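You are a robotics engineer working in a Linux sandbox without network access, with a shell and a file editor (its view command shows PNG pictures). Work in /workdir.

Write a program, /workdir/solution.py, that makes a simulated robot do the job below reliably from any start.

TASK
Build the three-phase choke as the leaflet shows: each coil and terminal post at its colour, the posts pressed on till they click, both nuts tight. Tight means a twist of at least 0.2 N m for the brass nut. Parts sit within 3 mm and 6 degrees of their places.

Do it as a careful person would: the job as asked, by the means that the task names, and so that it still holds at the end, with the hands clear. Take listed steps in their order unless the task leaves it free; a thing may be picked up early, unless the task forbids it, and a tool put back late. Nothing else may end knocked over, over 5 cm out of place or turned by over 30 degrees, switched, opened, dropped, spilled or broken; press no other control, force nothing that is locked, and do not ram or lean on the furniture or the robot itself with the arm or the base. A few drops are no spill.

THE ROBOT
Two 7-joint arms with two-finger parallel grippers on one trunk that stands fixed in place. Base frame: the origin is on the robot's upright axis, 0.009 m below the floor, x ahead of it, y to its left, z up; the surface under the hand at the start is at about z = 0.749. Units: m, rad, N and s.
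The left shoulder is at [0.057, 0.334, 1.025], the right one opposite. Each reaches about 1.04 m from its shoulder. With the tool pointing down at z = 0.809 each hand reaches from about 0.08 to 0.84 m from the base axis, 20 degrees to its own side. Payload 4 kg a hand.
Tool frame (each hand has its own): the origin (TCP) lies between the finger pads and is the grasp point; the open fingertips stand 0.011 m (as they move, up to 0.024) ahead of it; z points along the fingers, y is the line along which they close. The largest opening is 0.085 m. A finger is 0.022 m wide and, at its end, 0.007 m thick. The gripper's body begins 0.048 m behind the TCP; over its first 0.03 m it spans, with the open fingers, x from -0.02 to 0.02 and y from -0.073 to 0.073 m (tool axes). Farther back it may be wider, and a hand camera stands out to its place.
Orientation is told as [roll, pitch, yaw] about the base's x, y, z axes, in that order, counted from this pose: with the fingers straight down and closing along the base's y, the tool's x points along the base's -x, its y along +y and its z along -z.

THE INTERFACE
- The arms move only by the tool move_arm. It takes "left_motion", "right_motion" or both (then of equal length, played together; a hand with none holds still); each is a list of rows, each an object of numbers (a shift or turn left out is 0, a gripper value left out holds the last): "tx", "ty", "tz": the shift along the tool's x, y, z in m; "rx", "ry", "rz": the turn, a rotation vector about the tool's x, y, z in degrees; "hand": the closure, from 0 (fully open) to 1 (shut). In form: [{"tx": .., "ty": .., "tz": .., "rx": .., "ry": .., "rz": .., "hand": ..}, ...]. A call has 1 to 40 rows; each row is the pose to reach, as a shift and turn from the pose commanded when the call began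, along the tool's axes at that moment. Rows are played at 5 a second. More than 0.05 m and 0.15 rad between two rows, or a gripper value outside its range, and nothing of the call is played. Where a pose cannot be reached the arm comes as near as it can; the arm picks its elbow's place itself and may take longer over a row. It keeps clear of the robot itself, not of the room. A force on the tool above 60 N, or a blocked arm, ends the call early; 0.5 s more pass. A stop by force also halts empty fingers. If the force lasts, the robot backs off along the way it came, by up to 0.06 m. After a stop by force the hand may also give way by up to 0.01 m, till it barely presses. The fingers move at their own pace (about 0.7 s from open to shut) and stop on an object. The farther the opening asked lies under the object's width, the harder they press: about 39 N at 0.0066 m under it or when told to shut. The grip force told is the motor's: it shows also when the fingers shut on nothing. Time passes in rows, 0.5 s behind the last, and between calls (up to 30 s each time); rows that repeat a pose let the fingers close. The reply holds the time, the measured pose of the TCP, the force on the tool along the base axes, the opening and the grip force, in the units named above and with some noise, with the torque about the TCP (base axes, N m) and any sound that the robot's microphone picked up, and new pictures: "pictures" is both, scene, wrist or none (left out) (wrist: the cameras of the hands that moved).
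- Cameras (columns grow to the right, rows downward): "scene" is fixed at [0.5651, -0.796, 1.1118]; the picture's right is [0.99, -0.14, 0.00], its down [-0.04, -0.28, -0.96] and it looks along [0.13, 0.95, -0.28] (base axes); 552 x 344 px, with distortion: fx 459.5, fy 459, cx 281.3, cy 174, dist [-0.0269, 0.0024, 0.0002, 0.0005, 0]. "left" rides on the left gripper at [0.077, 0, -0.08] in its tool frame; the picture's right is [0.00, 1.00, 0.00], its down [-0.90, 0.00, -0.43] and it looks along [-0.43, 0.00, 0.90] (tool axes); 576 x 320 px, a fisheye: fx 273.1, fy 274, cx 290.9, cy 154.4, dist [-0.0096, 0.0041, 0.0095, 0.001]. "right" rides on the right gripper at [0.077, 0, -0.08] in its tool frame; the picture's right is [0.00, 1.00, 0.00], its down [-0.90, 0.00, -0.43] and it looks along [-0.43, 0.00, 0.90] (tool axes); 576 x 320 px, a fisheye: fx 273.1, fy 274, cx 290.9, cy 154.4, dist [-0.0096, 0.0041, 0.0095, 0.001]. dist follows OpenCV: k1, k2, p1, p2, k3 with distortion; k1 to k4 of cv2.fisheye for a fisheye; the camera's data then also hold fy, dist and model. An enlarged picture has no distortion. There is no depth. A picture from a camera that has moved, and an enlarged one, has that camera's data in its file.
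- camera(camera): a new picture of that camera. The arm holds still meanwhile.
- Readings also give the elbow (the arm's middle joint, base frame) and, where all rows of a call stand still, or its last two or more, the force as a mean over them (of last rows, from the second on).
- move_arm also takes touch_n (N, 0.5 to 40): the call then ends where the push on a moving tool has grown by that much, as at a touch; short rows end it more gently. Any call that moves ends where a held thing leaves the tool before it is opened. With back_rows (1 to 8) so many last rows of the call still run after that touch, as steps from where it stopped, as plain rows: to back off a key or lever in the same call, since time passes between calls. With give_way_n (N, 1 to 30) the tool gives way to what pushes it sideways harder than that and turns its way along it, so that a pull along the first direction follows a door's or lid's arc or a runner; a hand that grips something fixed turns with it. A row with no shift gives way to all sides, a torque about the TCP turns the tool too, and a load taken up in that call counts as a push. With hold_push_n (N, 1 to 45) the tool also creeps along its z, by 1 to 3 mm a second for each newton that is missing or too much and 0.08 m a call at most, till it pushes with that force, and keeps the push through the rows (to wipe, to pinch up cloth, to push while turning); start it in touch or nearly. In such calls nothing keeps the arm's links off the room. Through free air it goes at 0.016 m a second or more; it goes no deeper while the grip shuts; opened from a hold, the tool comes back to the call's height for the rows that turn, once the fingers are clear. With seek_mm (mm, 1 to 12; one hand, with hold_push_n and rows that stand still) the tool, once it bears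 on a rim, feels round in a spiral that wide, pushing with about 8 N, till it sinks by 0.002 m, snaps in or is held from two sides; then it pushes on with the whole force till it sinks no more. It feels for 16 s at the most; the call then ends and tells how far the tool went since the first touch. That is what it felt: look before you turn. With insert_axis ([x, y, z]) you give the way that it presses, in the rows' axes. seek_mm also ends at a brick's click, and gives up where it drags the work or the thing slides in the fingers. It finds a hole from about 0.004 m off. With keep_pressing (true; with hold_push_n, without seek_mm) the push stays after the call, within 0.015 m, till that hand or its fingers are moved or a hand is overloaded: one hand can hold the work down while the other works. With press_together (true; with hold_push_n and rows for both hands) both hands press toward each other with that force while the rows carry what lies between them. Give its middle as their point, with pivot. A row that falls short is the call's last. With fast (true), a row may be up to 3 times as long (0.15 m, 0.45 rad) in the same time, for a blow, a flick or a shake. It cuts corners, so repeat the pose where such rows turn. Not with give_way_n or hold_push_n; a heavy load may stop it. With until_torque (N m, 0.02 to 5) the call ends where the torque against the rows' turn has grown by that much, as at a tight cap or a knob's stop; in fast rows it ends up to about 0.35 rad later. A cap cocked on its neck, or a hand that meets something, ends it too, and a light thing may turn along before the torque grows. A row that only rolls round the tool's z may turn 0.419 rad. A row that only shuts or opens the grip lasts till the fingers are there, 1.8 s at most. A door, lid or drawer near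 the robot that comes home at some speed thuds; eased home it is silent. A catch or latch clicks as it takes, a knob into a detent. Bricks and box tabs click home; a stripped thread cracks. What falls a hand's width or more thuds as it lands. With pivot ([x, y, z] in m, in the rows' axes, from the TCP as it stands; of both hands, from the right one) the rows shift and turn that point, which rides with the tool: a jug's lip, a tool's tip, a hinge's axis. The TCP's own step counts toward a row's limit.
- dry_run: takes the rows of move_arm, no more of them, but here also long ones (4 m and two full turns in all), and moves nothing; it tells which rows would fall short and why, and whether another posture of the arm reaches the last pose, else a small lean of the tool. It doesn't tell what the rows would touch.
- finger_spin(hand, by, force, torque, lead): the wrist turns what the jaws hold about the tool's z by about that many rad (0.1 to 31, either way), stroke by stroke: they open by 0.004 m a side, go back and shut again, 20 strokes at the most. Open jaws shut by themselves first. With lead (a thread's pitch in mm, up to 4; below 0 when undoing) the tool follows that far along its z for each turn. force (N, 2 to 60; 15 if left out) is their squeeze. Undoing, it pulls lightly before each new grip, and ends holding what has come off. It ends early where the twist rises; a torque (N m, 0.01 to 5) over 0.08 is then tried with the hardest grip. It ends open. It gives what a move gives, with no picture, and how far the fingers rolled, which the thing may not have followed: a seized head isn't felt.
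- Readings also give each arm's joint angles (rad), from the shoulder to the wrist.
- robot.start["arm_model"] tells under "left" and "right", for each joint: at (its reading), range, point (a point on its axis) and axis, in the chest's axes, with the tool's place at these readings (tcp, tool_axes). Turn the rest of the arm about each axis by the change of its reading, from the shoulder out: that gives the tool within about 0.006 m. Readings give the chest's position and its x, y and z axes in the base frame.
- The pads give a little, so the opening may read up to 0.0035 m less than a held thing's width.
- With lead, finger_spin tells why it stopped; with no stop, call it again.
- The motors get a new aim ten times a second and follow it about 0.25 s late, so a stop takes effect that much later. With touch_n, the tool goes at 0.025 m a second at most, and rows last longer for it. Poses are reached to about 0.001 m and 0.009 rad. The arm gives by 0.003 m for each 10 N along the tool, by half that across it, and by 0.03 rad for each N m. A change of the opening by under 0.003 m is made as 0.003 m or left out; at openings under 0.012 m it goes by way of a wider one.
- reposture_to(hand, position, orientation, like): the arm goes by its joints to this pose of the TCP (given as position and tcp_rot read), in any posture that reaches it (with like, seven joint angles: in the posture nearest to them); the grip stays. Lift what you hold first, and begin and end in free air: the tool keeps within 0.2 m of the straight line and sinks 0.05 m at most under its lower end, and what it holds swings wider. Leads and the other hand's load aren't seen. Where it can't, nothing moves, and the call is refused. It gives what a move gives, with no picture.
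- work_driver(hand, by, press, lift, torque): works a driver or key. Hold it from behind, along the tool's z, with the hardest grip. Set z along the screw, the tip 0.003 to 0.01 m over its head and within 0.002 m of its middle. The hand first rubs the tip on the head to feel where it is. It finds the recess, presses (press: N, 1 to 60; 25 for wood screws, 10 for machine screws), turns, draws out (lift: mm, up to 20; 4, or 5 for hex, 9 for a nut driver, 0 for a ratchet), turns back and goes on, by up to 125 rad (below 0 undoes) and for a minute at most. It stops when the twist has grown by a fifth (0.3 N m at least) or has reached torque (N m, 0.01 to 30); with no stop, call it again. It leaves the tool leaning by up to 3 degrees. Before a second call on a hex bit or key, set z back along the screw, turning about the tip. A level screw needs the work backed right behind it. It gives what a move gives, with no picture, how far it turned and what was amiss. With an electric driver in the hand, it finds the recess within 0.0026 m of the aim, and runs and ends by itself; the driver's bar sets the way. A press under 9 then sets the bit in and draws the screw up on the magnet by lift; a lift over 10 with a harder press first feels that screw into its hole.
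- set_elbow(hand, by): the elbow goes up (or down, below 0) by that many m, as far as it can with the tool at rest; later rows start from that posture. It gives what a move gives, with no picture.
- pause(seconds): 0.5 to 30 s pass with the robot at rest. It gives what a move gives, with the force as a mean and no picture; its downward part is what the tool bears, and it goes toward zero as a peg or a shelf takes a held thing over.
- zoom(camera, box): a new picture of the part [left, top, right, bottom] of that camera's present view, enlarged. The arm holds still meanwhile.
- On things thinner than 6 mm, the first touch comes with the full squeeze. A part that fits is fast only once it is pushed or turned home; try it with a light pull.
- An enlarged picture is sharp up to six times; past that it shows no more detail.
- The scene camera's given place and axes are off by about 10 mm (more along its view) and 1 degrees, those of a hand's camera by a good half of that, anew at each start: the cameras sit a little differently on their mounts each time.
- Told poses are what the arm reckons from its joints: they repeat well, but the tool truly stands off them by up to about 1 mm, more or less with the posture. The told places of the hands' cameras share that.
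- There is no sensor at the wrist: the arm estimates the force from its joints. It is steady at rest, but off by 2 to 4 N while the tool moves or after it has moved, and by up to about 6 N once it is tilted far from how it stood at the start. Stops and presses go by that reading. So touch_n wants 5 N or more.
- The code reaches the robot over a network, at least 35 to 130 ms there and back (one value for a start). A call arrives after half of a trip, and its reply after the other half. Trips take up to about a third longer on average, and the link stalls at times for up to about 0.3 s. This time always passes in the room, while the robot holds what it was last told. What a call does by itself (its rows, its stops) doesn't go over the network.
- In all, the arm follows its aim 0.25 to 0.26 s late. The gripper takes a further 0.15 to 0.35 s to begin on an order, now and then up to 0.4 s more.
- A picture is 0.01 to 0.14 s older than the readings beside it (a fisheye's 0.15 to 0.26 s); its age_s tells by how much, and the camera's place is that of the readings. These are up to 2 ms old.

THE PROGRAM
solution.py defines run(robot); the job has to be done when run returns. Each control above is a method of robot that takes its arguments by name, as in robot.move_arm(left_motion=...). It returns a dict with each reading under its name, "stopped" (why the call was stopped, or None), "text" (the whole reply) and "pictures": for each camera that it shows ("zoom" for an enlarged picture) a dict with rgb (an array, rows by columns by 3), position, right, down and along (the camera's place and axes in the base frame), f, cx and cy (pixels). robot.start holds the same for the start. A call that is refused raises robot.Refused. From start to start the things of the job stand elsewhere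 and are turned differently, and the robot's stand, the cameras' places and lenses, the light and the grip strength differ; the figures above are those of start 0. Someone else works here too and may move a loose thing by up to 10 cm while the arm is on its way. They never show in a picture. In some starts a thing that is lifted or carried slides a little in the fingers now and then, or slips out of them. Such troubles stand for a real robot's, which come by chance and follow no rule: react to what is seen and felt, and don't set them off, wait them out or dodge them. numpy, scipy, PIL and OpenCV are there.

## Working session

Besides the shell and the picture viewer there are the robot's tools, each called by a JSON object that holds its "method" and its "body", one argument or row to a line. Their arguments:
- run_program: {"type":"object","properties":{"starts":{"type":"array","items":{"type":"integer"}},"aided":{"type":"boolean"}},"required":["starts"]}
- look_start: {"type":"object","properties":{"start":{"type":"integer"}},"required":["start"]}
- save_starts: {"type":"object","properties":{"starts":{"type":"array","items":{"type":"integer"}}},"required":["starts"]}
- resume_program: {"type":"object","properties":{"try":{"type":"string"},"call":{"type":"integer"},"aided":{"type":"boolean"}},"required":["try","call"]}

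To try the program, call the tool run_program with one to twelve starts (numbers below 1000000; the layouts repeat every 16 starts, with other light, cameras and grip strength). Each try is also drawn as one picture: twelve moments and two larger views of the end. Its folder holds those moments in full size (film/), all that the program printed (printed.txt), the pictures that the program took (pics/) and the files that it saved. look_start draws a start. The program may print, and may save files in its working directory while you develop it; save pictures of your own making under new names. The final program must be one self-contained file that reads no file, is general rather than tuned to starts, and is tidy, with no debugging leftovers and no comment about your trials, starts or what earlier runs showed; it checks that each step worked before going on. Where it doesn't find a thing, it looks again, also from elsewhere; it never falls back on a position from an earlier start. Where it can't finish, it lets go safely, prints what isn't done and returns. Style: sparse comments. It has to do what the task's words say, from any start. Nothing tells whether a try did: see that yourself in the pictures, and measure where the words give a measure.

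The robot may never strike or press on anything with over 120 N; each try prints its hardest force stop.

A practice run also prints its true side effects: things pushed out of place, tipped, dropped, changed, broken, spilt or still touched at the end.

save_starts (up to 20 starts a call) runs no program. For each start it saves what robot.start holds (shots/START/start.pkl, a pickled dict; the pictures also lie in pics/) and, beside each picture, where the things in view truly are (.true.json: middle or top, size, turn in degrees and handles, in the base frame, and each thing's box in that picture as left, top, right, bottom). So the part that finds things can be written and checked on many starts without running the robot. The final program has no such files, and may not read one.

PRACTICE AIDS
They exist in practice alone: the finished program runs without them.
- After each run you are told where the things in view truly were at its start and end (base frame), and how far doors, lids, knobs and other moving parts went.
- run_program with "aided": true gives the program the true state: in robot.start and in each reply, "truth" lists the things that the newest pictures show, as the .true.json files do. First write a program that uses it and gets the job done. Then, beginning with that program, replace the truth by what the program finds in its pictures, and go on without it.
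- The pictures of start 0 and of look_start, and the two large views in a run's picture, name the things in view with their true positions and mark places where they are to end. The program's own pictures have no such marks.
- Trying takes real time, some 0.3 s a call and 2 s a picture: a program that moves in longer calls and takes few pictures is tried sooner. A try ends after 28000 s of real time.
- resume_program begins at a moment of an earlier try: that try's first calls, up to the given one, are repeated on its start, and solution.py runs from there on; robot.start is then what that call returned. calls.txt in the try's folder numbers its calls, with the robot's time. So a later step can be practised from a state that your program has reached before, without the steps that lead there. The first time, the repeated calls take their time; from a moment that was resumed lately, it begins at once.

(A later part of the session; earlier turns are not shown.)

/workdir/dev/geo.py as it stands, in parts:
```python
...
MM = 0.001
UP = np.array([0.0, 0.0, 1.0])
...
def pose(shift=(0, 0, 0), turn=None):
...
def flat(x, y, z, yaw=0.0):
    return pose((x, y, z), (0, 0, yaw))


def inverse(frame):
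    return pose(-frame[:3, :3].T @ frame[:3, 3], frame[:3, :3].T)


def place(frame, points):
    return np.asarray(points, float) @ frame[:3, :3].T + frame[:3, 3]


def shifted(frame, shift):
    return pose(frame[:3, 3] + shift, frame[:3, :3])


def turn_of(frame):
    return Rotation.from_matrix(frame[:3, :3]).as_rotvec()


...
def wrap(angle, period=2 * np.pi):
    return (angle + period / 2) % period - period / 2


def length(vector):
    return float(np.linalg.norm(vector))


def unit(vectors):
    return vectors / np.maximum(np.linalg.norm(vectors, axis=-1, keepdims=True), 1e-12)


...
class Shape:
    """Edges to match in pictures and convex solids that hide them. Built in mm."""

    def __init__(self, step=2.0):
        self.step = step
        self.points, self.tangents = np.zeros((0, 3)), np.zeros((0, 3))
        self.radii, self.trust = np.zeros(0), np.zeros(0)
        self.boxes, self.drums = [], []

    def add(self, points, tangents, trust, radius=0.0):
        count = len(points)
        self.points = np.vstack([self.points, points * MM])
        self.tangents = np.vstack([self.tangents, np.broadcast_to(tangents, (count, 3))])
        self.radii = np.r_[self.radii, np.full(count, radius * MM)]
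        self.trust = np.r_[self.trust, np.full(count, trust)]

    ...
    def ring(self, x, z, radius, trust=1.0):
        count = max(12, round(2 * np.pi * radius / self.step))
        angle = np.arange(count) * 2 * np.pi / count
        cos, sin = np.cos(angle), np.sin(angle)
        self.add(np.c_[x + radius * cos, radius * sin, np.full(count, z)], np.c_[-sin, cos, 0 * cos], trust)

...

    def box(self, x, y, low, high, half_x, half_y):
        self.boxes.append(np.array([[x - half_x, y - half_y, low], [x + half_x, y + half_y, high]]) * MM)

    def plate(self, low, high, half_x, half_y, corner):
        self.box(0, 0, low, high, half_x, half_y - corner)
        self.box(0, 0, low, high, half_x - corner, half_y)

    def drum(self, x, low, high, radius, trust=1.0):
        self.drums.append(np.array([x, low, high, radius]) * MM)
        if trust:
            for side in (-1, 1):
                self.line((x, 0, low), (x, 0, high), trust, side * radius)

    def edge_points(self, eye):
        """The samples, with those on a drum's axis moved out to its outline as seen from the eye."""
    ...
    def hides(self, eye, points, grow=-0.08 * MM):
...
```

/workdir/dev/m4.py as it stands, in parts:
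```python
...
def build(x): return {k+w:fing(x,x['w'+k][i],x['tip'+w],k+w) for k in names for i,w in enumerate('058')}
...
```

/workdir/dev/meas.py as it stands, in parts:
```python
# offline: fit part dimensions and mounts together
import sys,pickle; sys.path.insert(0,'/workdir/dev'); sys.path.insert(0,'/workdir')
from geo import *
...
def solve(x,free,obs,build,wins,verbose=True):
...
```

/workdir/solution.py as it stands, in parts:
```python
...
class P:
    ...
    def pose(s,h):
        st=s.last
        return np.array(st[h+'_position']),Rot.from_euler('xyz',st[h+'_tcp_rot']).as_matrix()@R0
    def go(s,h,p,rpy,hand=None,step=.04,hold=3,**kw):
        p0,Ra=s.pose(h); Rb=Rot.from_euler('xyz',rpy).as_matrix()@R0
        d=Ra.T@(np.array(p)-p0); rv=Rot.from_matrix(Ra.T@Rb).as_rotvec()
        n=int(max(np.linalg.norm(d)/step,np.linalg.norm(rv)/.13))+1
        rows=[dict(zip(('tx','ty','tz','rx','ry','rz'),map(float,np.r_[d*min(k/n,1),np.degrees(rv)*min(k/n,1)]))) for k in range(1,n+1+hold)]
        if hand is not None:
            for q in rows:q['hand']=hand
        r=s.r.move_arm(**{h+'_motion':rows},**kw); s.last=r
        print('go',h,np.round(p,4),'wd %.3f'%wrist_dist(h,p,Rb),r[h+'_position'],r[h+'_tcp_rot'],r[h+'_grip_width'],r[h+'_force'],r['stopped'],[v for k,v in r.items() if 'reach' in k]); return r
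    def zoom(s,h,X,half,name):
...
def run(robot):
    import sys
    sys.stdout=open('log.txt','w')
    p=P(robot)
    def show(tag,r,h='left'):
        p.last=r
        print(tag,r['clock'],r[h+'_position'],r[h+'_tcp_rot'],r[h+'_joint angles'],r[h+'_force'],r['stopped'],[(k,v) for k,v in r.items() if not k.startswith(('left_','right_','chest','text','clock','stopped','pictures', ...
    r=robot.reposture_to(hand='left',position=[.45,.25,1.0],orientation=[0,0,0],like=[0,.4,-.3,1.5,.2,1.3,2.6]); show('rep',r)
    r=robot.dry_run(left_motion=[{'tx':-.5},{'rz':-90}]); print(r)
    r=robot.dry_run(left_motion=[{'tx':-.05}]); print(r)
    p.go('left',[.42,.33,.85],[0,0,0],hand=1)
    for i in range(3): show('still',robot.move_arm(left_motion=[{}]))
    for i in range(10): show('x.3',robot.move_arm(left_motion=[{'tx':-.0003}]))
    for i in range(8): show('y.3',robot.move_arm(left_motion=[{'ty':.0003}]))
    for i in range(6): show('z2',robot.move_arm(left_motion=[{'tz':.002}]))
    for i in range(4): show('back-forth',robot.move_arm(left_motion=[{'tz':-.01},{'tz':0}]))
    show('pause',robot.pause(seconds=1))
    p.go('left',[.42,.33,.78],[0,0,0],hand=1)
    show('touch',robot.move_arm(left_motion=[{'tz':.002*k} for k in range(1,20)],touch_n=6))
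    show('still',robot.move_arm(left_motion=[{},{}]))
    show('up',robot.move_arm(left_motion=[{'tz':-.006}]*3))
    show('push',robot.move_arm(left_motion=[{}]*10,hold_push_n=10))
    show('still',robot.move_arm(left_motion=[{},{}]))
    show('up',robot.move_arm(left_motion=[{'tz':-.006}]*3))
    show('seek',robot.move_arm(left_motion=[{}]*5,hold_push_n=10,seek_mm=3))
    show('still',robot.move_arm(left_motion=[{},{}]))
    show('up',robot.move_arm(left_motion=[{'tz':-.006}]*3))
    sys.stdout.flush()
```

View /workdir/pics/m.png

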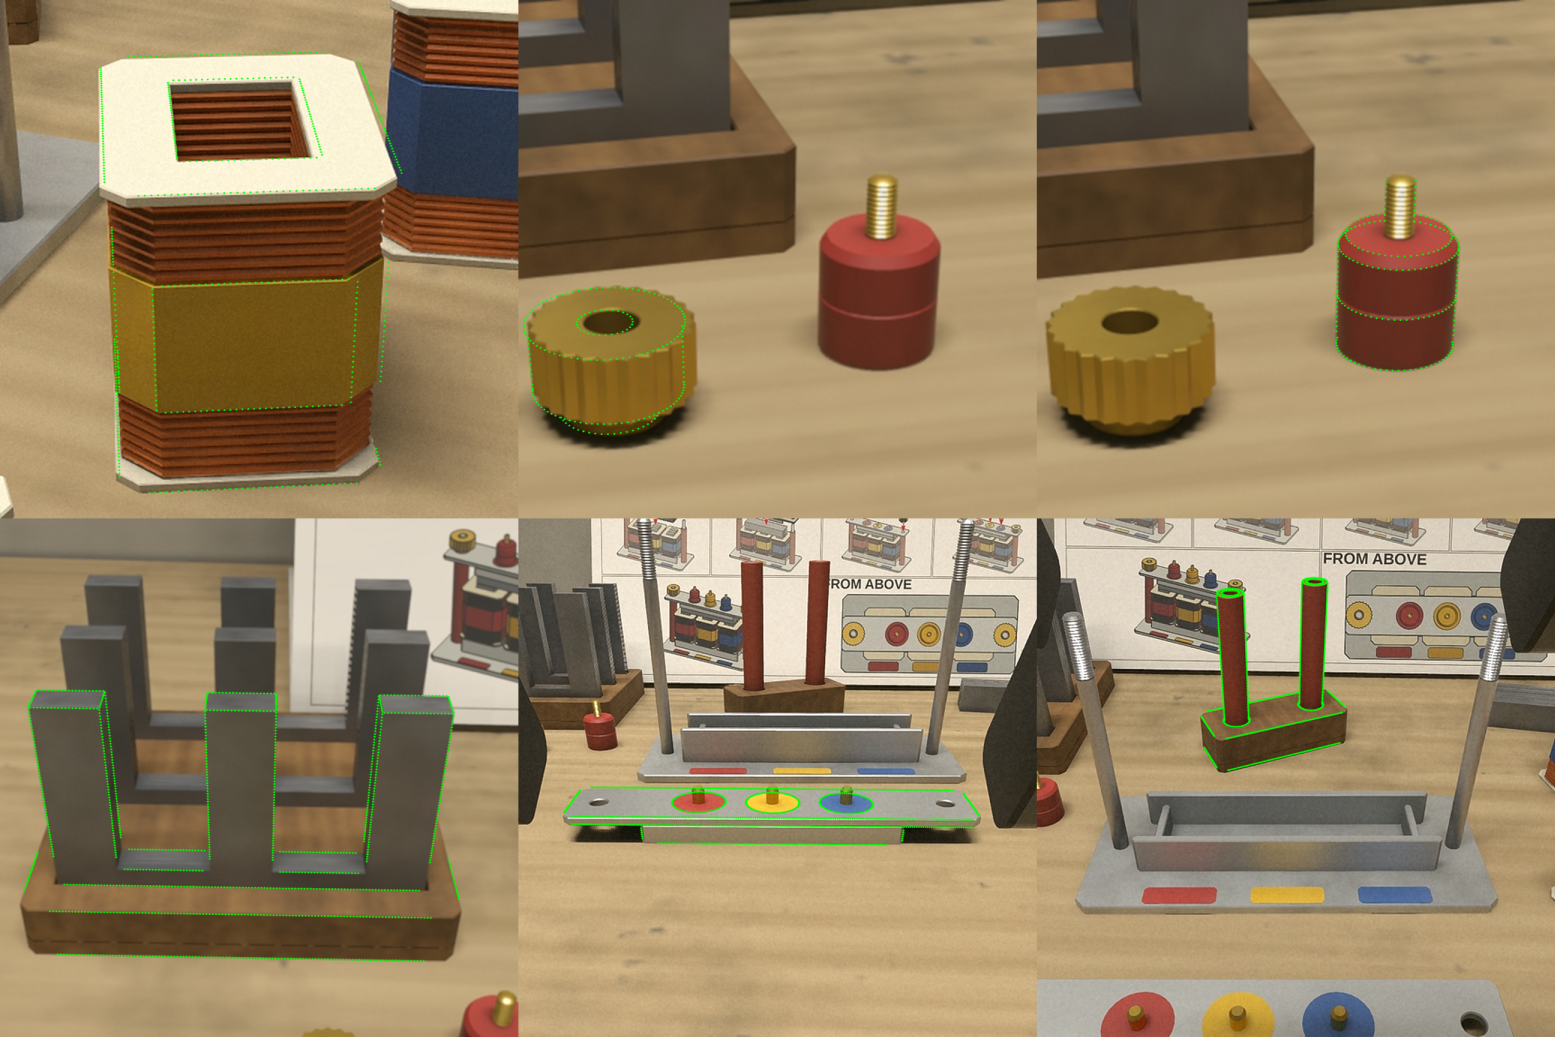

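```bash
cd /workdir/dev
cat > parts.py <<'EOF'
from geo import *

# ---------------------------------------------------------------- the kit, in mm, z = 0 under each part

ROD_X, LEG_X, PIN_X = 85.0, 50.0, 36.0
FLOOR_Z, WALL_Z, LEG_Z, YOKE_Z, BAR_Z, ROD_Z = 4.8, 24.8, 84.8, 104.8, 108.8, 126.0
BAR_LIP, BAR_TOP, PIN_HEIGHT = 8.8, 12.8, 8.0
RACK_FLOOR, RACK_PITCH, STAND_PITCH = 6.0, 44.0, 52.0


def foot_shape():
    shape = Shape(2.5)
    shape.plate(0.8, FLOOR_Z - 0.4, 98, 42, 4)
    shape.frame(0, 0, FLOOR_Z, 97.6, 41.6, 5, 0.7)
    for side in (-1, 1):
        shape.box(0, side * 17.7, 1, WALL_Z, 70, 1.5)
        shape.box(side * 62.7, 0, 1, 18.8, 1.5, 16)
        for y in (16.2, 19.2):
            shape.line((-66, side * y, WALL_Z), (66, side * y, WALL_Z), 0.4)
        for x in (61.2, 64.2):
            shape.line((side * x, -12, 18.8), (side * x, 12, 18.8), 0.4)
        shape.drum(side * ROD_X, FLOOR_Z, 99, 3.9, 0.7)
        shape.drum(side * ROD_X, 99, ROD_Z - 1.5, 3.8, 0.3)
        shape.ring(side * ROD_X, ROD_Z, 3.0)
    for x in (-LEG_X, 0, LEG_X):
        shape.frame(x, -35, FLOOR_Z + 0.2, 17, 5, 2)
        shape.patch([(x + dx, -35 + dy, FLOOR_Z) for dx in range(-12, 13, 4) for dy in (-2, 2)])
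    return shape


def sleeve_shape():
    shape = Shape(1.5)
    shape.drum(0, 0.4, 97.6, 7.5)
    for z, rim in ((0, 0.4), (98, 97.6)):
        shape.ring(0, z, 4.75)
        shape.ring(0, rim, 7.45)
    shape.patch([(7.5 * np.cos(a), 7.5 * np.sin(a), z) for a in range(7) for z in (40, 60, 80)])
    return shape


def pack_shape():
    shape = Shape(2.5)
    shape.box(0, 0, 0, 20, 60, 5)
    shape.frame(0, 0, 0, 60, 5)
    for x in (-LEG_X, 0, LEG_X):
        shape.box(x, 0, 10, 80, 10, 5)
        shape.frame(x, 0, 80, 10, 5)
    for y in (-5, 5):
        for x in (-60, -40, -10, 10, 40, 60):
            shape.line((x, y, 0 if abs(x) == 60 else 20), (x, y, 80), 0.7)
        for side in (-1, 1):
            shape.line((side * 11, y, 20), (side * 39, y, 20), 0.7)
    shape.patch([(x, y, z) for x in (-LEG_X, 0, LEG_X) for y in (-5, 5) for z in (35, 55, 75)])
    return shape


def coil_shape():
    shape = Shape(2.0)
    for z in (0, 56):
        shape.frame(0, 0, z, 22.9, 27.9, 4.5)
        shape.frame(0, 0, z, 11.3, 16.3, 0.5)
    for z in (16, 40):
        shape.frame(0, 0, z, 22.3, 27.3, 7, 0.25)
    shape.plate(0, 2, 22.9, 27.9, 4)
    shape.plate(54, 56, 22.9, 27.9, 4)
    shape.plate(1, 55, 22.3, 27.3, 6)
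    for i in (-1, 1):
        for j in (-1, 1):
            for x, y in ((22.3, 21.3), (16.3, 27.3)):
                shape.line((i * x, j * y, 17), (i * x, j * y, 39), 0.25)
    shape.patch([point for side in (-1, 1) for t in (-10, 0, 10) for z in (22, 28, 34)
                 for point in ((side * 22.4, t, z), (t, side * 27.4, z))])
    return shape


def yoke_shape():
    shape = Shape(2.0)
    shape.box(0, 0, 0, 20, 60, 15)
    for z in (0, 20):
        shape.frame(0, 0, z, 60, 15)
    for x in (-60, 60):
        for y in (-15, 15):
            shape.line((x, y, 0), (x, y, 20))
    shape.patch([(x, y, z) for x in range(-50, 51, 20) for y, z in ((0, 0), (0, 20), (-15, 10), (15, 10))])
    return shape


def bar_shape():
    shape = Shape(2.0)
    shape.plate(BAR_LIP, BAR_TOP - 0.4, 98, 19, 3)
    shape.frame(0, 0, BAR_TOP, 97.6, 18.6, 4, 0.7)
    shape.frame(0, 0, BAR_LIP, 98, 19, 4, 0.2)
    for side in (-1, 1):
        shape.box(0, side * 17.6, 0, BAR_LIP + 1, 61.5, 1.4)
        shape.line((-60, side * 19, 0), (60, side * 19, 0), 0.2)
        shape.ring(side * ROD_X, BAR_TOP, 4.87, 0.7)
        shape.ring(side * ROD_X, BAR_LIP, 4.87, 0.7)
    for x in (-PIN_X, 0, PIN_X):
        shape.ring(x, BAR_TOP + 0.15, 13)
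        shape.drum(x, BAR_TOP, BAR_TOP + 7, 3, 0.5)
        shape.ring(x, BAR_TOP + PIN_HEIGHT, 2, 0.3)
        shape.patch([(x + 10 * np.cos(a / 2), 10 * np.sin(a / 2), BAR_TOP) for a in range(13)])
    return shape


def nut_shape():
    shape = Shape(1.0)
    shape.drum(0, 4, 15.8, 12.65)
    shape.drum(0, 0.1, 5, 8, 0)
    for z, radius, trust in ((16, 4.3, 1), (15.8, 12.6, 0.7), (4, 12.6, 0.4), (0, 7.95, 0.4), (0, 4.3, 1)):
        shape.ring(0, z, radius, trust)
    shape.patch([(r * np.cos(a), r * np.sin(a), z) for a in range(7) for r, z in ((9, 16), (12.7, 10), (10, 4))])
    return shape


def post_shape():
    shape = Shape(1.0)
    shape.drum(0, 0.3, 18.3, 10)
    shape.drum(0, 18, 19.9, 8.7, 0)
    shape.drum(0, 20, 29.3, 2.4, 0.7)
    for z, radius, trust in ((0.3, 9.95, 1), (18.3, 9.97, 0.7), (20, 8.72, 0.4)):
        shape.ring(0, z, radius, trust)
    shape.patch([(r * np.cos(a / 2), r * np.sin(a / 2), z) for a in range(13) for r, z in ((10, 6), (10, 14), (6.5, 20))])
    return shape


def block_shape(half_x, half_y, height):
    shape = Shape(4.0)
    shape.plate(0, height, half_x, half_y, 3)
    shape.frame(0, 0, height, half_x, half_y, 6)
    return shape


def tip_depth(width):
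    """How far the fingertips stand ahead of the TCP at this opening."""
    return np.sqrt(0.05715 ** 2 - (width / 2 - 0.0057) ** 2) - 0.03267


def pads_shape(width):
    """The outline that the two finger pads show to the hand's own camera."""
    shape = Shape(1.2)
    tip, corner = tip_depth(width) / MM, 5.07
    for side in (-1, 1):
        y = side * (width / MM + 0.15) / 2
        shape.line((-11, y, tip - 36.5), (-11, y, tip - corner))
        shape.line((corner - 11, y, tip), (11 - corner, y, tip))
        for way, first in ((-1, 5), (1, 50)):
            angle = np.radians(np.arange(first, 90, 12.0))
            cos, sin = np.cos(angle), np.sin(angle)
            shape.add(np.c_[way * (11 - corner + corner * cos), 0 * cos + y, tip - corner + corner * sin],
                      np.c_[-way * sin, 0 * cos, cos], 1.0)
        angle = np.arctan2(65, 77 + tip)
        x, z = 11 - corner + corner * np.cos(angle), tip - corner + corner * np.sin(angle)
        shape.line((x, y + side * 1.5, z), (x, y + side * 6, z))
        shape.line((11, y + side * 6.55, tip - corner - 4), (11, y + side * 6.55, tip - corner))
        shape.line((-11, y + side * 0.7, tip - 37.5), (-11, y + side * 3.5, tip - 37.5))
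    return shape


def hand_shape(width):
    """Boxes round the fingers, the gripper's body and its camera, in the tool frame."""
    shape = Shape()
    tip, gap = tip_depth(width) / MM, width / MM / 2
    for side in (-1, 1):
        shape.box(0, side * (gap + 3.5), tip - 38, tip, 11, 3.5)
        shape.box(0, side * (gap + 9), tip - 20, tip - 5, 7.5, 3)
        shape.box(0, side * (gap + 11), tip - 40, tip - 20, 7.5, 5)
        shape.box(0, side * (gap + 12), tip - 55, tip - 37, 19.5, 11)
        shape.box(0, side * (gap + 33) / 2, -95, tip - 52, 19.5, (gap + 31) / 2)
    shape.box(0, 0, -70, -48, 20, 36)
    shape.drum(0, -200, -72, 42, 0)
    return shape
EOF
python3 - <<'EOF'
s=open('geo.py').read()
s=s.replace("self.boxes, self.drums = [], []","self.boxes, self.drums, self.patches = [], [], []")
s=s.replace('''    def box(self, x, y, low''','''    def patch(self, points):
        self.patches.append(np.array(points, float) * MM)

    def box(self, x, y, low''')
s=s.replace('"""Edges to match in pictures and convex solids that hide them. Built in mm."""','"""Edges to match in pictures, patches of one colour, and convex solids. Built in mm."""')
open('geo.py','w').write(s)
EOF
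cat > vision.py <<'EOF'
from parts import *

# ---------------------------------------------------------------- seeing

DIRECTIONS = 12


class View:
    """An enlarged (pinhole) picture of a hand camera, with the pose and opening of that hand."""

    def __init__(self, picture, tool, mount, width):
        self.f, self.centre = float(picture["f"]), np.array([picture["cx"], picture["cy"]], float)
        self.tool, self.camera, self.width = tool, tool @ mount, width
        self.hand = hand_shape(width)
        self.image = cv2.GaussianBlur(np.asarray(picture["rgb"], np.float32), (0, 0), 1.0)
        self.size = np.array(self.image.shape[1::-1])
        dx, dy = (cv2.Sobel(self.image, cv2.CV_32F, *order) for order in ((1, 0), (0, 1)))
        self.noise = max(float(np.median(np.hypot(dx, dy).max(2))) / 8, 0.35)
        self.slopes, self.distances, self.maps = (dx, dy), None, {}

    def project(self, points):
        return points[..., :2] / np.maximum(points[..., 2:], 0.01) * self.f + self.centre

    def shows(self, pixels, border=3):
        return ((pixels > border) & (pixels < self.size - 1 - border)).all(-1)

    def edge_distances(self):
        if self.distances is None:
            dx, dy = self.slopes
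            level = 64 * min(self.noise, 1.1)
            edges = cv2.Canny((8 * dx).astype(np.int16), (8 * dy).astype(np.int16), 2.2 * level, 4 * level,
                              L2gradient=True) > 0
            angle = 0.5 * np.arctan2(*(cv2.GaussianBlur(part.sum(2), (0, 0), 1.5)
                                       for part in (2 * dx * dy, dx * dx - dy * dy)))
            self.distances = []
            for k in range(DIRECTIONS):
                chosen = np.ones(edges.shape, np.uint8)
                chosen[edges] = np.abs(wrap(angle[edges] - k * np.pi / DIRECTIONS, np.pi)) > 0.38
                self.distances.append(np.minimum(cv2.distanceTransform(chosen, cv2.DIST_L2, 3), 200))
        return self.distances

    def edge_map(self, slack):
        """For each direction: how near an edge each pixel lies, less what clutter would give by chance."""
        slack = 1.4 ** round(np.log(max(slack, 1.4)) / np.log(1.4))
        if slack not in self.maps:
            maps = np.zeros((DIRECTIONS, *self.image.shape[:2]), np.float32)
            span = int(10 * slack) | 1
            for k, distance in enumerate(self.edge_distances()):
                near = np.maximum(1 - (distance / (1.8 * slack)) ** 2, 0)
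                maps[k, 1:-1, 1:-1] = (near - 0.8 * np.maximum(cv2.blur(near, (span, span)) - 0.35, 0))[1:-1, 1:-1]
            self.maps[slack] = maps
        return self.maps[slack]


class Sight:
    """One shape in one view. Its poses are given in the parent frame; others are (shape, base pose) that may hide it."""

    def __init__(self, view, shape, parent=None, others=(), behind_hand=True):
        self.view, self.shape = view, shape
        self.to_camera = inverse(view.camera) @ (np.eye(4) if parent is None else parent)
        others = list(others) + ([(view.hand, view.tool)] if behind_hand else [])
        self.others = [(other, inverse(frame) @ view.camera) for other, frame in others]

    def visible(self, frame, points):
        in_camera = self.to_camera @ frame
        seen = place(in_camera, points)
        index = np.nonzero(self.view.shows(self.view.project(seen)))[0]
        index = index[~self.shape.hides(inverse(in_camera)[:3, 3], points[index])]
        for other, from_camera in self.others:
            if len(index):
                index = index[~other.hides(from_camera[:3, 3], place(from_camera, seen[index]), 0.7 * MM)]
        return index

    def outline(self, frame, most):
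        """Visible edge samples: their places in the camera frame, normals in the picture and weights."""
        in_camera = self.to_camera @ frame
        points = self.shape.edge_points(inverse(in_camera)[:3, 3])
        index = self.visible(frame, points)
        if len(index) > most:
            index = index[np.linspace(0, len(index) - 1, most).astype(int)]
        seen = place(in_camera, points[index])
        along = self.shape.tangents[index] @ in_camera[:3, :3].T
        across = unit(along[:, :2] * seen[:, 2:] - seen[:, :2] * along[:, 2:])[:, ::-1] * (-1, 1)
        return seen, across, self.shape.trust[index] * np.linalg.norm(np.cross(along, unit(seen)), axis=1)

    def exposure(self, frame):
        """The share of the shape's near side that this view shows."""
        eye = inverse(self.to_camera @ frame)[:3, 3]
        points = self.shape.edge_points(eye)
        return len(self.visible(frame, points)) / max(1, (~self.shape.hides(eye, points)).sum())

    def agreement(self, frame, shifts, slack, most=70):
        """How well picture edges follow the outline, for each shift of the frame; 1 is all along."""
        seen, across, weight = self.outline(frame, most)
        if len(seen) < 12:
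            return np.zeros(len(shifts))
        view = self.view
        maps = view.edge_map(slack * view.f / max(seen[:, 2].mean(), 0.05))
        direction = np.round(np.arctan2(across[:, 1], across[:, 0]) * DIRECTIONS / np.pi).astype(int) % DIRECTIONS
        seen, shifts = seen.astype(np.float32), (shifts @ self.to_camera[:3, :3].T).astype(np.float32)
        scale = np.float32(view.f) / np.maximum(seen[:, 2] + shifts[:, 2:], np.float32(0.01))
        u, v = (np.clip((seen[:, k] + shifts[:, k, None]) * scale + np.float32(view.centre[k] + 0.5),
                        0, int(view.size[k]) - 1).astype(np.int32) for k in (0, 1))
        return maps.take((direction * view.size[1] + v) * view.size[0] + u) @ weight / weight.sum()

    def edges_near(self, frame, window):
        """The picture edge next to each outline sample, to a fraction of a pixel."""
        seen, across, weight = self.outline(frame, 450)
        if not len(seen):
            return seen, across, across, weight
        view = self.view
        pixels = view.project(seen)
        reach = max(2.0, window * view.f / seen[:, 2].mean())
        steps = np.arange(-np.ceil(reach) - 1, np.ceil(reach) + 1.1, 0.5)
        lines = pixels[:, None] + across[:, None] * steps[:, None]
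        profile = 0
        for aside in (-2, 0, 2):
            grid = (lines + aside * (across[:, ::-1] * (-1, 1))[:, None]).astype(np.float32)
            profile += cv2.remap(view.image, grid, None, cv2.INTER_LINEAR, borderMode=cv2.BORDER_REPLICATE) / 3
        slope = np.linalg.norm(profile[:, 2:] - profile[:, :-2], axis=2)
        before, at, after = slope[:, :-2], slope[:, 1:-1], slope[:, 2:]
        peaks = (at >= before) & (at > after) & (at > 2.2 * min(view.noise, 1.1))
        merit = peaks * np.sqrt(at) * np.exp(-(steps[2:-2] / reach) ** 2)
        best = (np.arange(len(seen)), merit.argmax(1))
        bend = np.minimum(before[best] - 2 * at[best] + after[best], -1e-6)
        offset = steps[2:-2][best[1]] + 0.25 * (before[best] - after[best]) / bend
        found = merit[best] > 0
        weight = weight * np.minimum(at[best] / 6, 1)
        return seen[found], (pixels + across * offset[:, None])[found], across[found], weight[found]

    def colour(self, frame, patch=0):
        points = self.shape.patches[patch]
        index = self.visible(frame, points)
        if len(index) < 2:
            return None
        u, v = np.round(self.view.project(place(self.to_camera @ frame, points[index]))).astype(int).T
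        return np.median(self.view.image[v, u], axis=0)


def refine(sights, frame, spread, prior=None, windows=(2.5, 1.5, 0.8, 0.5)):
    """Fit a pose to the picture edges. Spread is how far (m, rad; parent axes) it may lie from the prior."""
    prior = frame if prior is None else prior
    stiffness = 1 / np.square(spread)
    for window in windows:
        matches = []
        for sight in sights:
            seen, pixels, across, weight = sight.edges_near(frame, window * MM)
            if len(seen) > 5:
                matches.append((sight, place(inverse(sight.to_camera @ frame), seen), pixels, across, weight))
        for _ in range(4):
            normal = np.diag(stiffness)
            pull = -stiffness * np.r_[frame[:3, 3] - prior[:3, 3], turn_of(frame @ inverse(prior))]
            for sight, points, pixels, across, weight in matches:
                seen = place(sight.to_camera @ frame, points)
                scale = sight.view.f / seen[:, 2]
                error = ((sight.view.project(seen) - pixels) * across).sum(1)
                by_shift = np.c_[across, -(across * seen[:, :2]).sum(1) / seen[:, 2]] * scale[:, None]
                by_shift = by_shift @ sight.to_camera[:3, :3]
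                slope = np.c_[by_shift, np.cross(points @ frame[:3, :3].T, by_shift)]
                tolerance = np.maximum(0.4 * window * MM * scale, 0.6)
                weight = weight / (1 + (error / tolerance) ** 2) * min(1, 120 / len(seen)) / 0.6 ** 2
                normal += slope.T @ (slope * weight[:, None])
                pull -= slope.T @ (weight * error)
            step = np.linalg.solve(normal, pull)
            frame = pose(frame[:3, 3] + step[:3], pose(turn=step[3:])[:3, :3] @ frame[:3, :3])
    return frame


def quality(sights, frame):
    shares = np.array([sight.exposure(frame) for sight in sights])
    scores = [sight.agreement(frame, np.zeros((1, 3)), 0.4 * MM, 400)[0] for sight in sights]
    return float(shares @ scores / max(shares.sum(), 0.12))


def lattice(reach, step):
    """Shifts on a grid that spans this far each way along x, y and z."""
    axes = [np.arange(-round(r / step), round(r / step) + 1) * step for r in reach]
    return np.stack(np.meshgrid(*axes, indexing="ij"), -1).reshape(-1, 3)


def best_fit(sights, frames, shifts, slack, spread, prior=None, tries=4):
    """Search every frame at every shift, refine the likeliest, and give the best (quality, pose)."""
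    leads = []
    for frame in frames:
        scores = sum(sight.agreement(frame, shifts, slack) for sight in sights)
        for _ in range(2 if len(frames) > 1 else tries):
            best = scores.argmax()
            leads.append((scores[best], shifted(frame, shifts[best])))
            scores = np.where(np.linalg.norm(shifts - shifts[best], axis=1) < 3 * slack, -1, scores)
    leads.sort(key=lambda lead: -lead[0])
    fits = [refine(sights, frame, spread, prior) for _, frame in leads[:tries]]
    return max(((quality(sights, frame), frame) for frame in fits), key=lambda fit: fit[0])


def fit_mount(views):
    """The camera's true pose in the tool frame, from pictures of the finger pads. Gives (quality, mount)."""
    sights = [Sight(view, pads_shape(view.width), view.tool, behind_hand=False) for view in views]
    spread = (0.01, 0.01, 0.01, 0.012, 0.012, 0.012)
    score, error = best_fit(sights, [np.eye(4)], lattice((0.018,) * 3, 0.0012), 0.0009, spread, np.eye(4), 6)
    error = refine(sights, error, spread, np.eye(4), (0.6, 0.4, 0.3))
    return score, inverse(error) @ inverse(views[0].tool) @ views[0].camera
EOF
cat > arm.py <<'EOF'
from vision import *

# ---------------------------------------------------------------- the arms

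DOWNWARD = np.diag([-1.0, 1.0, -1.0])
UPPER_ARM, FOREARM, WRIST_TO_TCP = 0.4208, 0.3144, 0.3095
LONGEST_REACH = 0.727
WIDEST = 0.085
POSTURES = {"left": [-0.35, 0.45, -0.85, 1.5, 0.33, 1.35, 2.6], "right": [-0.3, 0.45, -0.85, 1.5, 0.33, 1.35, 2.6]}


class Trouble(Exception):
    """A step did not work out."""


def tool_pose(position, heading=0.0, lean=0.0):
    """Fingers down and leaning ahead by lean; at heading 0 they close along y, with the camera on the robot's side."""
    return pose(position, Rotation.from_euler("yz", (-lean, heading)).as_matrix() @ DOWNWARD)


def closure(width):
    return float(np.interp(width, (0, 0.0171, 0.0428, 0.065, WIDEST), (1, 0.8, 0.5, 0.24, 0)))


class Arm:
    def __init__(self, robot, name):
        self.robot, self.name = robot, name
        self.side = 1 if name == "left" else -1
        start = robot.start
        self.shoulder = np.add(start["chest position"], start["arm_model"][name]["point"][1])
        self.shoulder[:2] = np.add(start["chest position"], start["arm_model"][name]["point"][0])[:2]
        self.read(start)
        self.lens = start["pictures"][name]
        self.told_mount = self.mount = inverse(self.tool) @ self.told_camera(self.lens)
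        self.aim, self.doubt = self.tool, np.diag([0.002 ** 2] * 3 + [0.01 ** 2] * 3)

    @staticmethod
    def told_camera(picture):
        axes = np.c_[picture["right"], picture["down"], picture["along"]]
        return pose(picture["position"], Rotation.from_matrix(axes).as_matrix())

    def read(self, reply):
        self.reply = reply
        self.tool = pose(reply[self.name + "_position"],
                         Rotation.from_euler("xyz", reply[self.name + "_tcp_rot"]).as_matrix() @ DOWNWARD)
        self.width = float(reply[self.name + "_grip_width"])
        self.force = np.array(reply[self.name + "_force"], float)
        self.joints = np.array(reply[self.name + "_joint angles"], float)

    def lose_aim(self):
        self.aim, self.doubt = self.tool, np.diag([0.004 ** 2] * 3 + [0.015 ** 2] * 3)

    def trim_aim(self):
        """In free air the reading scatters round the commanded pose: filter it into the estimate of that pose."""
        gain = self.doubt @ np.linalg.inv(self.doubt + np.diag([0.00035 ** 2] * 3 + [0.005 ** 2] * 3))
        step = gain @ np.r_[self.tool[:3, 3] - self.aim[:3, 3], turn_of(self.tool @ inverse(self.aim))]
        self.aim = pose(self.aim[:3, 3] + step[:3], pose(turn=step[3:])[:3, :3] @ self.aim[:3, :3])
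        self.doubt = self.doubt - gain @ self.doubt + np.diag([0.00006 ** 2] * 3 + [0.0003 ** 2] * 3)

    def play(self, frames, width=None, **options):
        """Go through these tool poses, one a row. Gives why the arm stopped early, or None."""
        for first in range(0, len(frames), 40):
            batch, rows = frames[first:first + 40], []
            for frame in batch:
                step = inverse(self.aim) @ frame
                values = np.round(np.r_[step[:3, 3], np.degrees(turn_of(step))], 6).tolist()
                rows.append(dict(zip(("tx", "ty", "tz", "rx", "ry", "rz"), values)))
                if width is not None:
                    rows[-1]["hand"] = closure(width)
            self.read(self.robot.move_arm(**{self.name + "_motion": rows}, **options))
            stop = self.reply["stopped"] or ("out of reach" if "out of reach" in self.reply["text"] else None)
            way = batch[-1][:3, 3] - self.aim[:3, 3]
            carry = np.eye(6)
            carry[:3, 3:] = np.cross(way, np.eye(3))
            self.doubt = carry @ self.doubt @ carry.T
            if "hold_push_n" in options or "give_way_n" in options or (stop and "row's line" not in stop):
                self.lose_aim()
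            elif stop:
                self.aim = shifted(self.aim, unit(way) * (unit(way) @ (self.tool - self.aim)[:3, 3]))
                self.doubt[:3, :3] += 0.0006 ** 2 * np.outer(unit(way), unit(way))
            else:
                self.aim = batch[-1]
            if stop:
                return stop
        return None

    def heading(self, frame):
        """A pose's turn about the upright, counted within the wrist's range, and the lean that remains."""
        turn = frame[:3, :3] @ DOWNWARD
        middle = 2.1 * self.side
        heading = middle + wrap(np.arctan2(turn[1, 0] - turn[0, 1], turn[0, 0] + turn[1, 1]) - middle)
        return heading, turn_of(pose(turn=turn) @ flat(0, 0, 0, -heading))

    def between(self, start, end, step=0.03):
        (heading_a, lean_a), (heading_b, lean_b) = self.heading(start), self.heading(end)
        way = (end - start)[:3, 3]
        turn = np.hypot(heading_b - heading_a, length(lean_b - lean_a))
        count = max(1, int(np.ceil(max(length(way) / step, turn / 0.115) - 1e-6)))
        return [pose(start[:3, 3] + share * way, lean_a + share * (lean_b - lean_a))
                @ tool_pose((0, 0, 0), heading_a + share * (heading_b - heading_a))
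                for share in np.arange(1, count + 1) / count]

    def glide(self, frames, width=None):
        """Move through free air and come to rest."""
        stop = self.play(frames + frames[-1:], width)
        if stop:
            raise Trouble(f"the {self.name} arm stopped: {stop}")
        self.trim_aim()

    def go(self, frame, width=None, step=0.03):
        self.glide(self.between(self.aim, frame, step), width)

    def feel(self, way, force=7.0, step=0.0015):
        """Shift the tool until it touches something. Gives whether it did."""
        stop = self.play(self.between(self.aim, shifted(self.aim, way), step), touch_n=force)
        if stop and "force" not in stop:
            raise Trouble(f"the {self.name} arm stopped: {stop}")
        return stop is not None

    def set_width(self, width):
        self.play([self.aim] * 3, width)

    def pulled_in(self, frame):
        """This pose, drawn level towards the shoulder until the arm is long enough."""
        span = frame[:3, 3] - WRIST_TO_TCP * frame[:3, 2] - self.shoulder
        excess = length(span[:2]) - np.sqrt(max(LONGEST_REACH ** 2 - span[2] ** 2, 0.01))
        return shifted(frame, np.r_[-max(excess, 0) * unit(span[:2]), 0])

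    def strain(self, frame):
        """0 for an easy pose, growing towards the joints' ends, infinite beyond them."""
        span = frame[:3, 3] - WRIST_TO_TCP * frame[:3, 2] - self.shoulder
        reach = length(span)
        if not 0.27 < reach <= LONGEST_REACH + 1e-6:
            return np.inf
        line = span / reach
        outward = unit(np.cross(UP, line))
        along = (UPPER_ARM ** 2 - FOREARM ** 2 + reach ** 2) / (2 * reach)
        bow = np.cos(0.35) * np.cross(line, outward) + np.sin(0.35) * self.side * outward
        forearm = unit(span - along * line - np.sqrt(UPPER_ARM ** 2 - along ** 2) * bow)
        hinge = unit(np.cross(forearm, frame[:3, 2]))
        twist = np.arccos(np.clip(hinge @ np.cross(bow, line), -1, 1))
        bend = np.arccos(np.clip(forearm @ frame[:3, 2], -1, 1))
        roll = wrap(np.pi - self.side * np.arctan2(hinge @ frame[:3, 0], hinge @ frame[:3, 1]) * -1 - 1) + 1
        if not (0.25 < bend < 2.0 and twist < 2.0 and -1.5 < roll < 3.05):
            return np.inf
        return float(max(reach - 0.69, 0) * 15 + max(0.5 - bend, 0) * 2 + max(roll - 2.8, 0) * 2 + max(twist - 1.2, 0))

    def unwind(self, frame):
        """Take the usual posture, elbow up and out, at this pose."""
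        angles = Rotation.from_matrix(frame[:3, :3] @ DOWNWARD).as_euler("xyz")
        self.read(self.robot.reposture_to(hand=self.name, position=frame[:3, 3].tolist(),
                                          orientation=angles.tolist(), like=POSTURES[self.name]))
        self.lose_aim()

    def look(self, points):
        """An enlarged picture that takes in these points of the base frame."""
        seen = place(inverse(self.tool @ self.mount), points)
        angle = np.arctan2(np.linalg.norm(seen[:, :2], axis=1), seen[:, 2])
        pixels = unit(seen[:, :2]) * angle[:, None] * self.lens["f"] + (self.lens["cx"], self.lens["cy"])
        size = np.array(self.lens["rgb"].shape[1::-1])
        low, high = np.clip(pixels.min(0), 0, size), np.clip(pixels.max(0), 0, size)
        half = max((high - low).max() / 2, 24)
        middle = np.clip((low + high) / 2, 24, size - 24)
        box = np.r_[np.maximum(middle - half, 0), np.minimum(middle + half, size)]
        picture = self.robot.zoom(camera=self.name, box=[int(edge) for edge in box])["pictures"]["zoom"]
        return View(picture, self.told_camera(picture) @ inverse(self.told_mount), self.mount, self.width)

    def calibrate(self):
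        """Find how the camera truly sits on the hand. Gives whether the fingers were clearly seen."""
        self.mount, views = self.told_mount, []
        for width, spots in ((WIDEST, (-0.043, 0.043)), (0.03, (0,))):
            self.play([self.aim] * 4, width)
            for y in spots:
                views.append(self.look(place(self.tool, lattice((0.022, 0.022, 0), 0.022) * (1, 1.4, 1) + (0, y, -0.002))))
        score, self.mount = fit_mount(views)
        return score > 0.7
EOF
cat > build.py <<'EOF'
import sys,re
mods=['geo','parts','vision','arm']+sys.argv[1:]
out=''
for m in mods:
    s=open(f'/workdir/dev/{m}.py').read()
    s=re.sub(r'^from (geo|parts|vision|arm|world|job) import \*\n+','',s,flags=re.M)
    out+=s.rstrip('\n')+'\n\n\n'
open('/workdir/solution.py','w').write(out.rstrip('\n')+'\n')
EOF
cat > p_survey.py <<'EOF'
def run(robot):
    import pickle,time
    log=open('log.txt','w'); out={}
    arms=[Arm(robot,n) for n in('left','right')]
    for a in arms:
        park=tool_pose((.40,a.side*.33,1.0),a.side*.1)
        if length(a.joints-POSTURES[a.name])>1.5: a.unwind(park)
        a.go(park)
    for a in arms:
        for k,p in enumerate([(.40,a.side*.33,1.0),(.38,a.side*.3,.88)]):
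            a.go(tool_pose(p,a.side*.1))
            t=time.time(); ok=a.calibrate(); E=inverse(a.told_mount)@a.mount
            print(a.name,ok,np.round(E[:3,3]*1e3,2),np.round(turn_of(E)*1e3,1),round(time.time()-t,1),a.joints,file=log)
        for k,(p,h) in enumerate([((.5,a.side*.14,1.06),0),((.56,a.side*.2,1.05),-a.side*.3),((.6,a.side*.2,1.03),a.side*1.3)]):
            a.go(tool_pose(p,h)); print(a.joints,a.strain(a.aim),file=log)
            for x in(.49,.76):
                for y in(0.02,.25):
                    c=np.array([x,a.side*y,.76])
                    v=a.look(c+np.array([[.16,0,.04],[-.16,0,0],[0,.15,0],[0,-.15,0]]))
                    out[a.name,k,x,y]=(v.tool,a.mount,v.width)
        a.go(tool_pose((.40,a.side*.33,1.0),a.side*.1))
    pickle.dump(out,open('views.pkl','wb'))
    L,R=arms
    if abs(robot.start['left_position'][0]-.4636)<.001:
        L.go(tool_pose((.5,.0,.88),0),.03); R.go(tool_pose((.46,-.25,1.0),.3,0))
        R.go(tool_pose((.46,-.22,1.0),1.2,.9)); R.look(place(L.tool,[[.13,0,-.18],[-.06,0,.04]]))
        L.go(tool_pose((.5,.0,.88),1.57),.03); R.look(place(L.tool,[[0,.08,-.12],[0,-.08,.04]]))
        pickle.dump((L.tool,R.tool,R.mount),open('hand.pkl','wb'))
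    log.close()
EOF
python3 build.py p_survey; python3 - <<'EOF'
import sys; sys.path.insert(0,'/workdir/dev')
from arm import *
import pickle,arm
class R: start=pickle.load(open('/workdir/shots/2/start.pkl','rb'))
src=open('/workdir/dev/arm.py').read().replace("if not (0.25 < bend","return twist,bend,roll\n        if not (0.25 < bend"); g={}; exec(src,g)
for n,h,p,l,t in pickle.load(open('/workdir/runs/005_start2/log.pkl','rb')):
    if n[-2]=='v':
        a=g['Arm'](R,h); a.read(l); print(n,a.joints[4:],np.round(a.strain(a.tool),2))
EOF
```

```text
right_v0 [0.56  1.375 2.077] [0.32 1.3  2.24]
right_v1 [0.946 0.588 1.97 ] [0.95 0.61 1.95]
right_v2 [0.815 1.435 2.934] [0.32 1.21 3.3 ]
right_v3 [0.56  1.456 1.307] [0.33 1.39 1.44]
right_v4 [0.436 1.494 0.7  ] [0.32 1.47 0.76]
left_v0 [0.564 1.389 2.072] [0.32 1.32 2.23]
left_v1 [0.944 0.576 1.977] [0.94 0.59 1.96]
left_v2 [0.785 1.417 2.955] [0.32 1.22 3.29]
left_v3 [0.511 1.438 1.335] [0.32 1.39 1.44]
left_v4 [0.408 1.487 0.707] [0.32 1.47 0.75]
```

```bash
cd /workdir/dev && sed -i 's/wrap(np.pi - self.side \* np.arctan2(hinge @ frame\[:3, 0\], hinge @ frame\[:3, 1\]) \* -1 - 1) + 1/wrap(np.pi + self.side * np.arctan2(hinge @ frame[:3, 0], hinge @ frame[:3, 1]) - 1) + 1/; s/-1.5 < roll < 3.05/-1.5 < roll < 3.2/' arm.py && python3 build.py p_survey
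```

```text
(no output)
```

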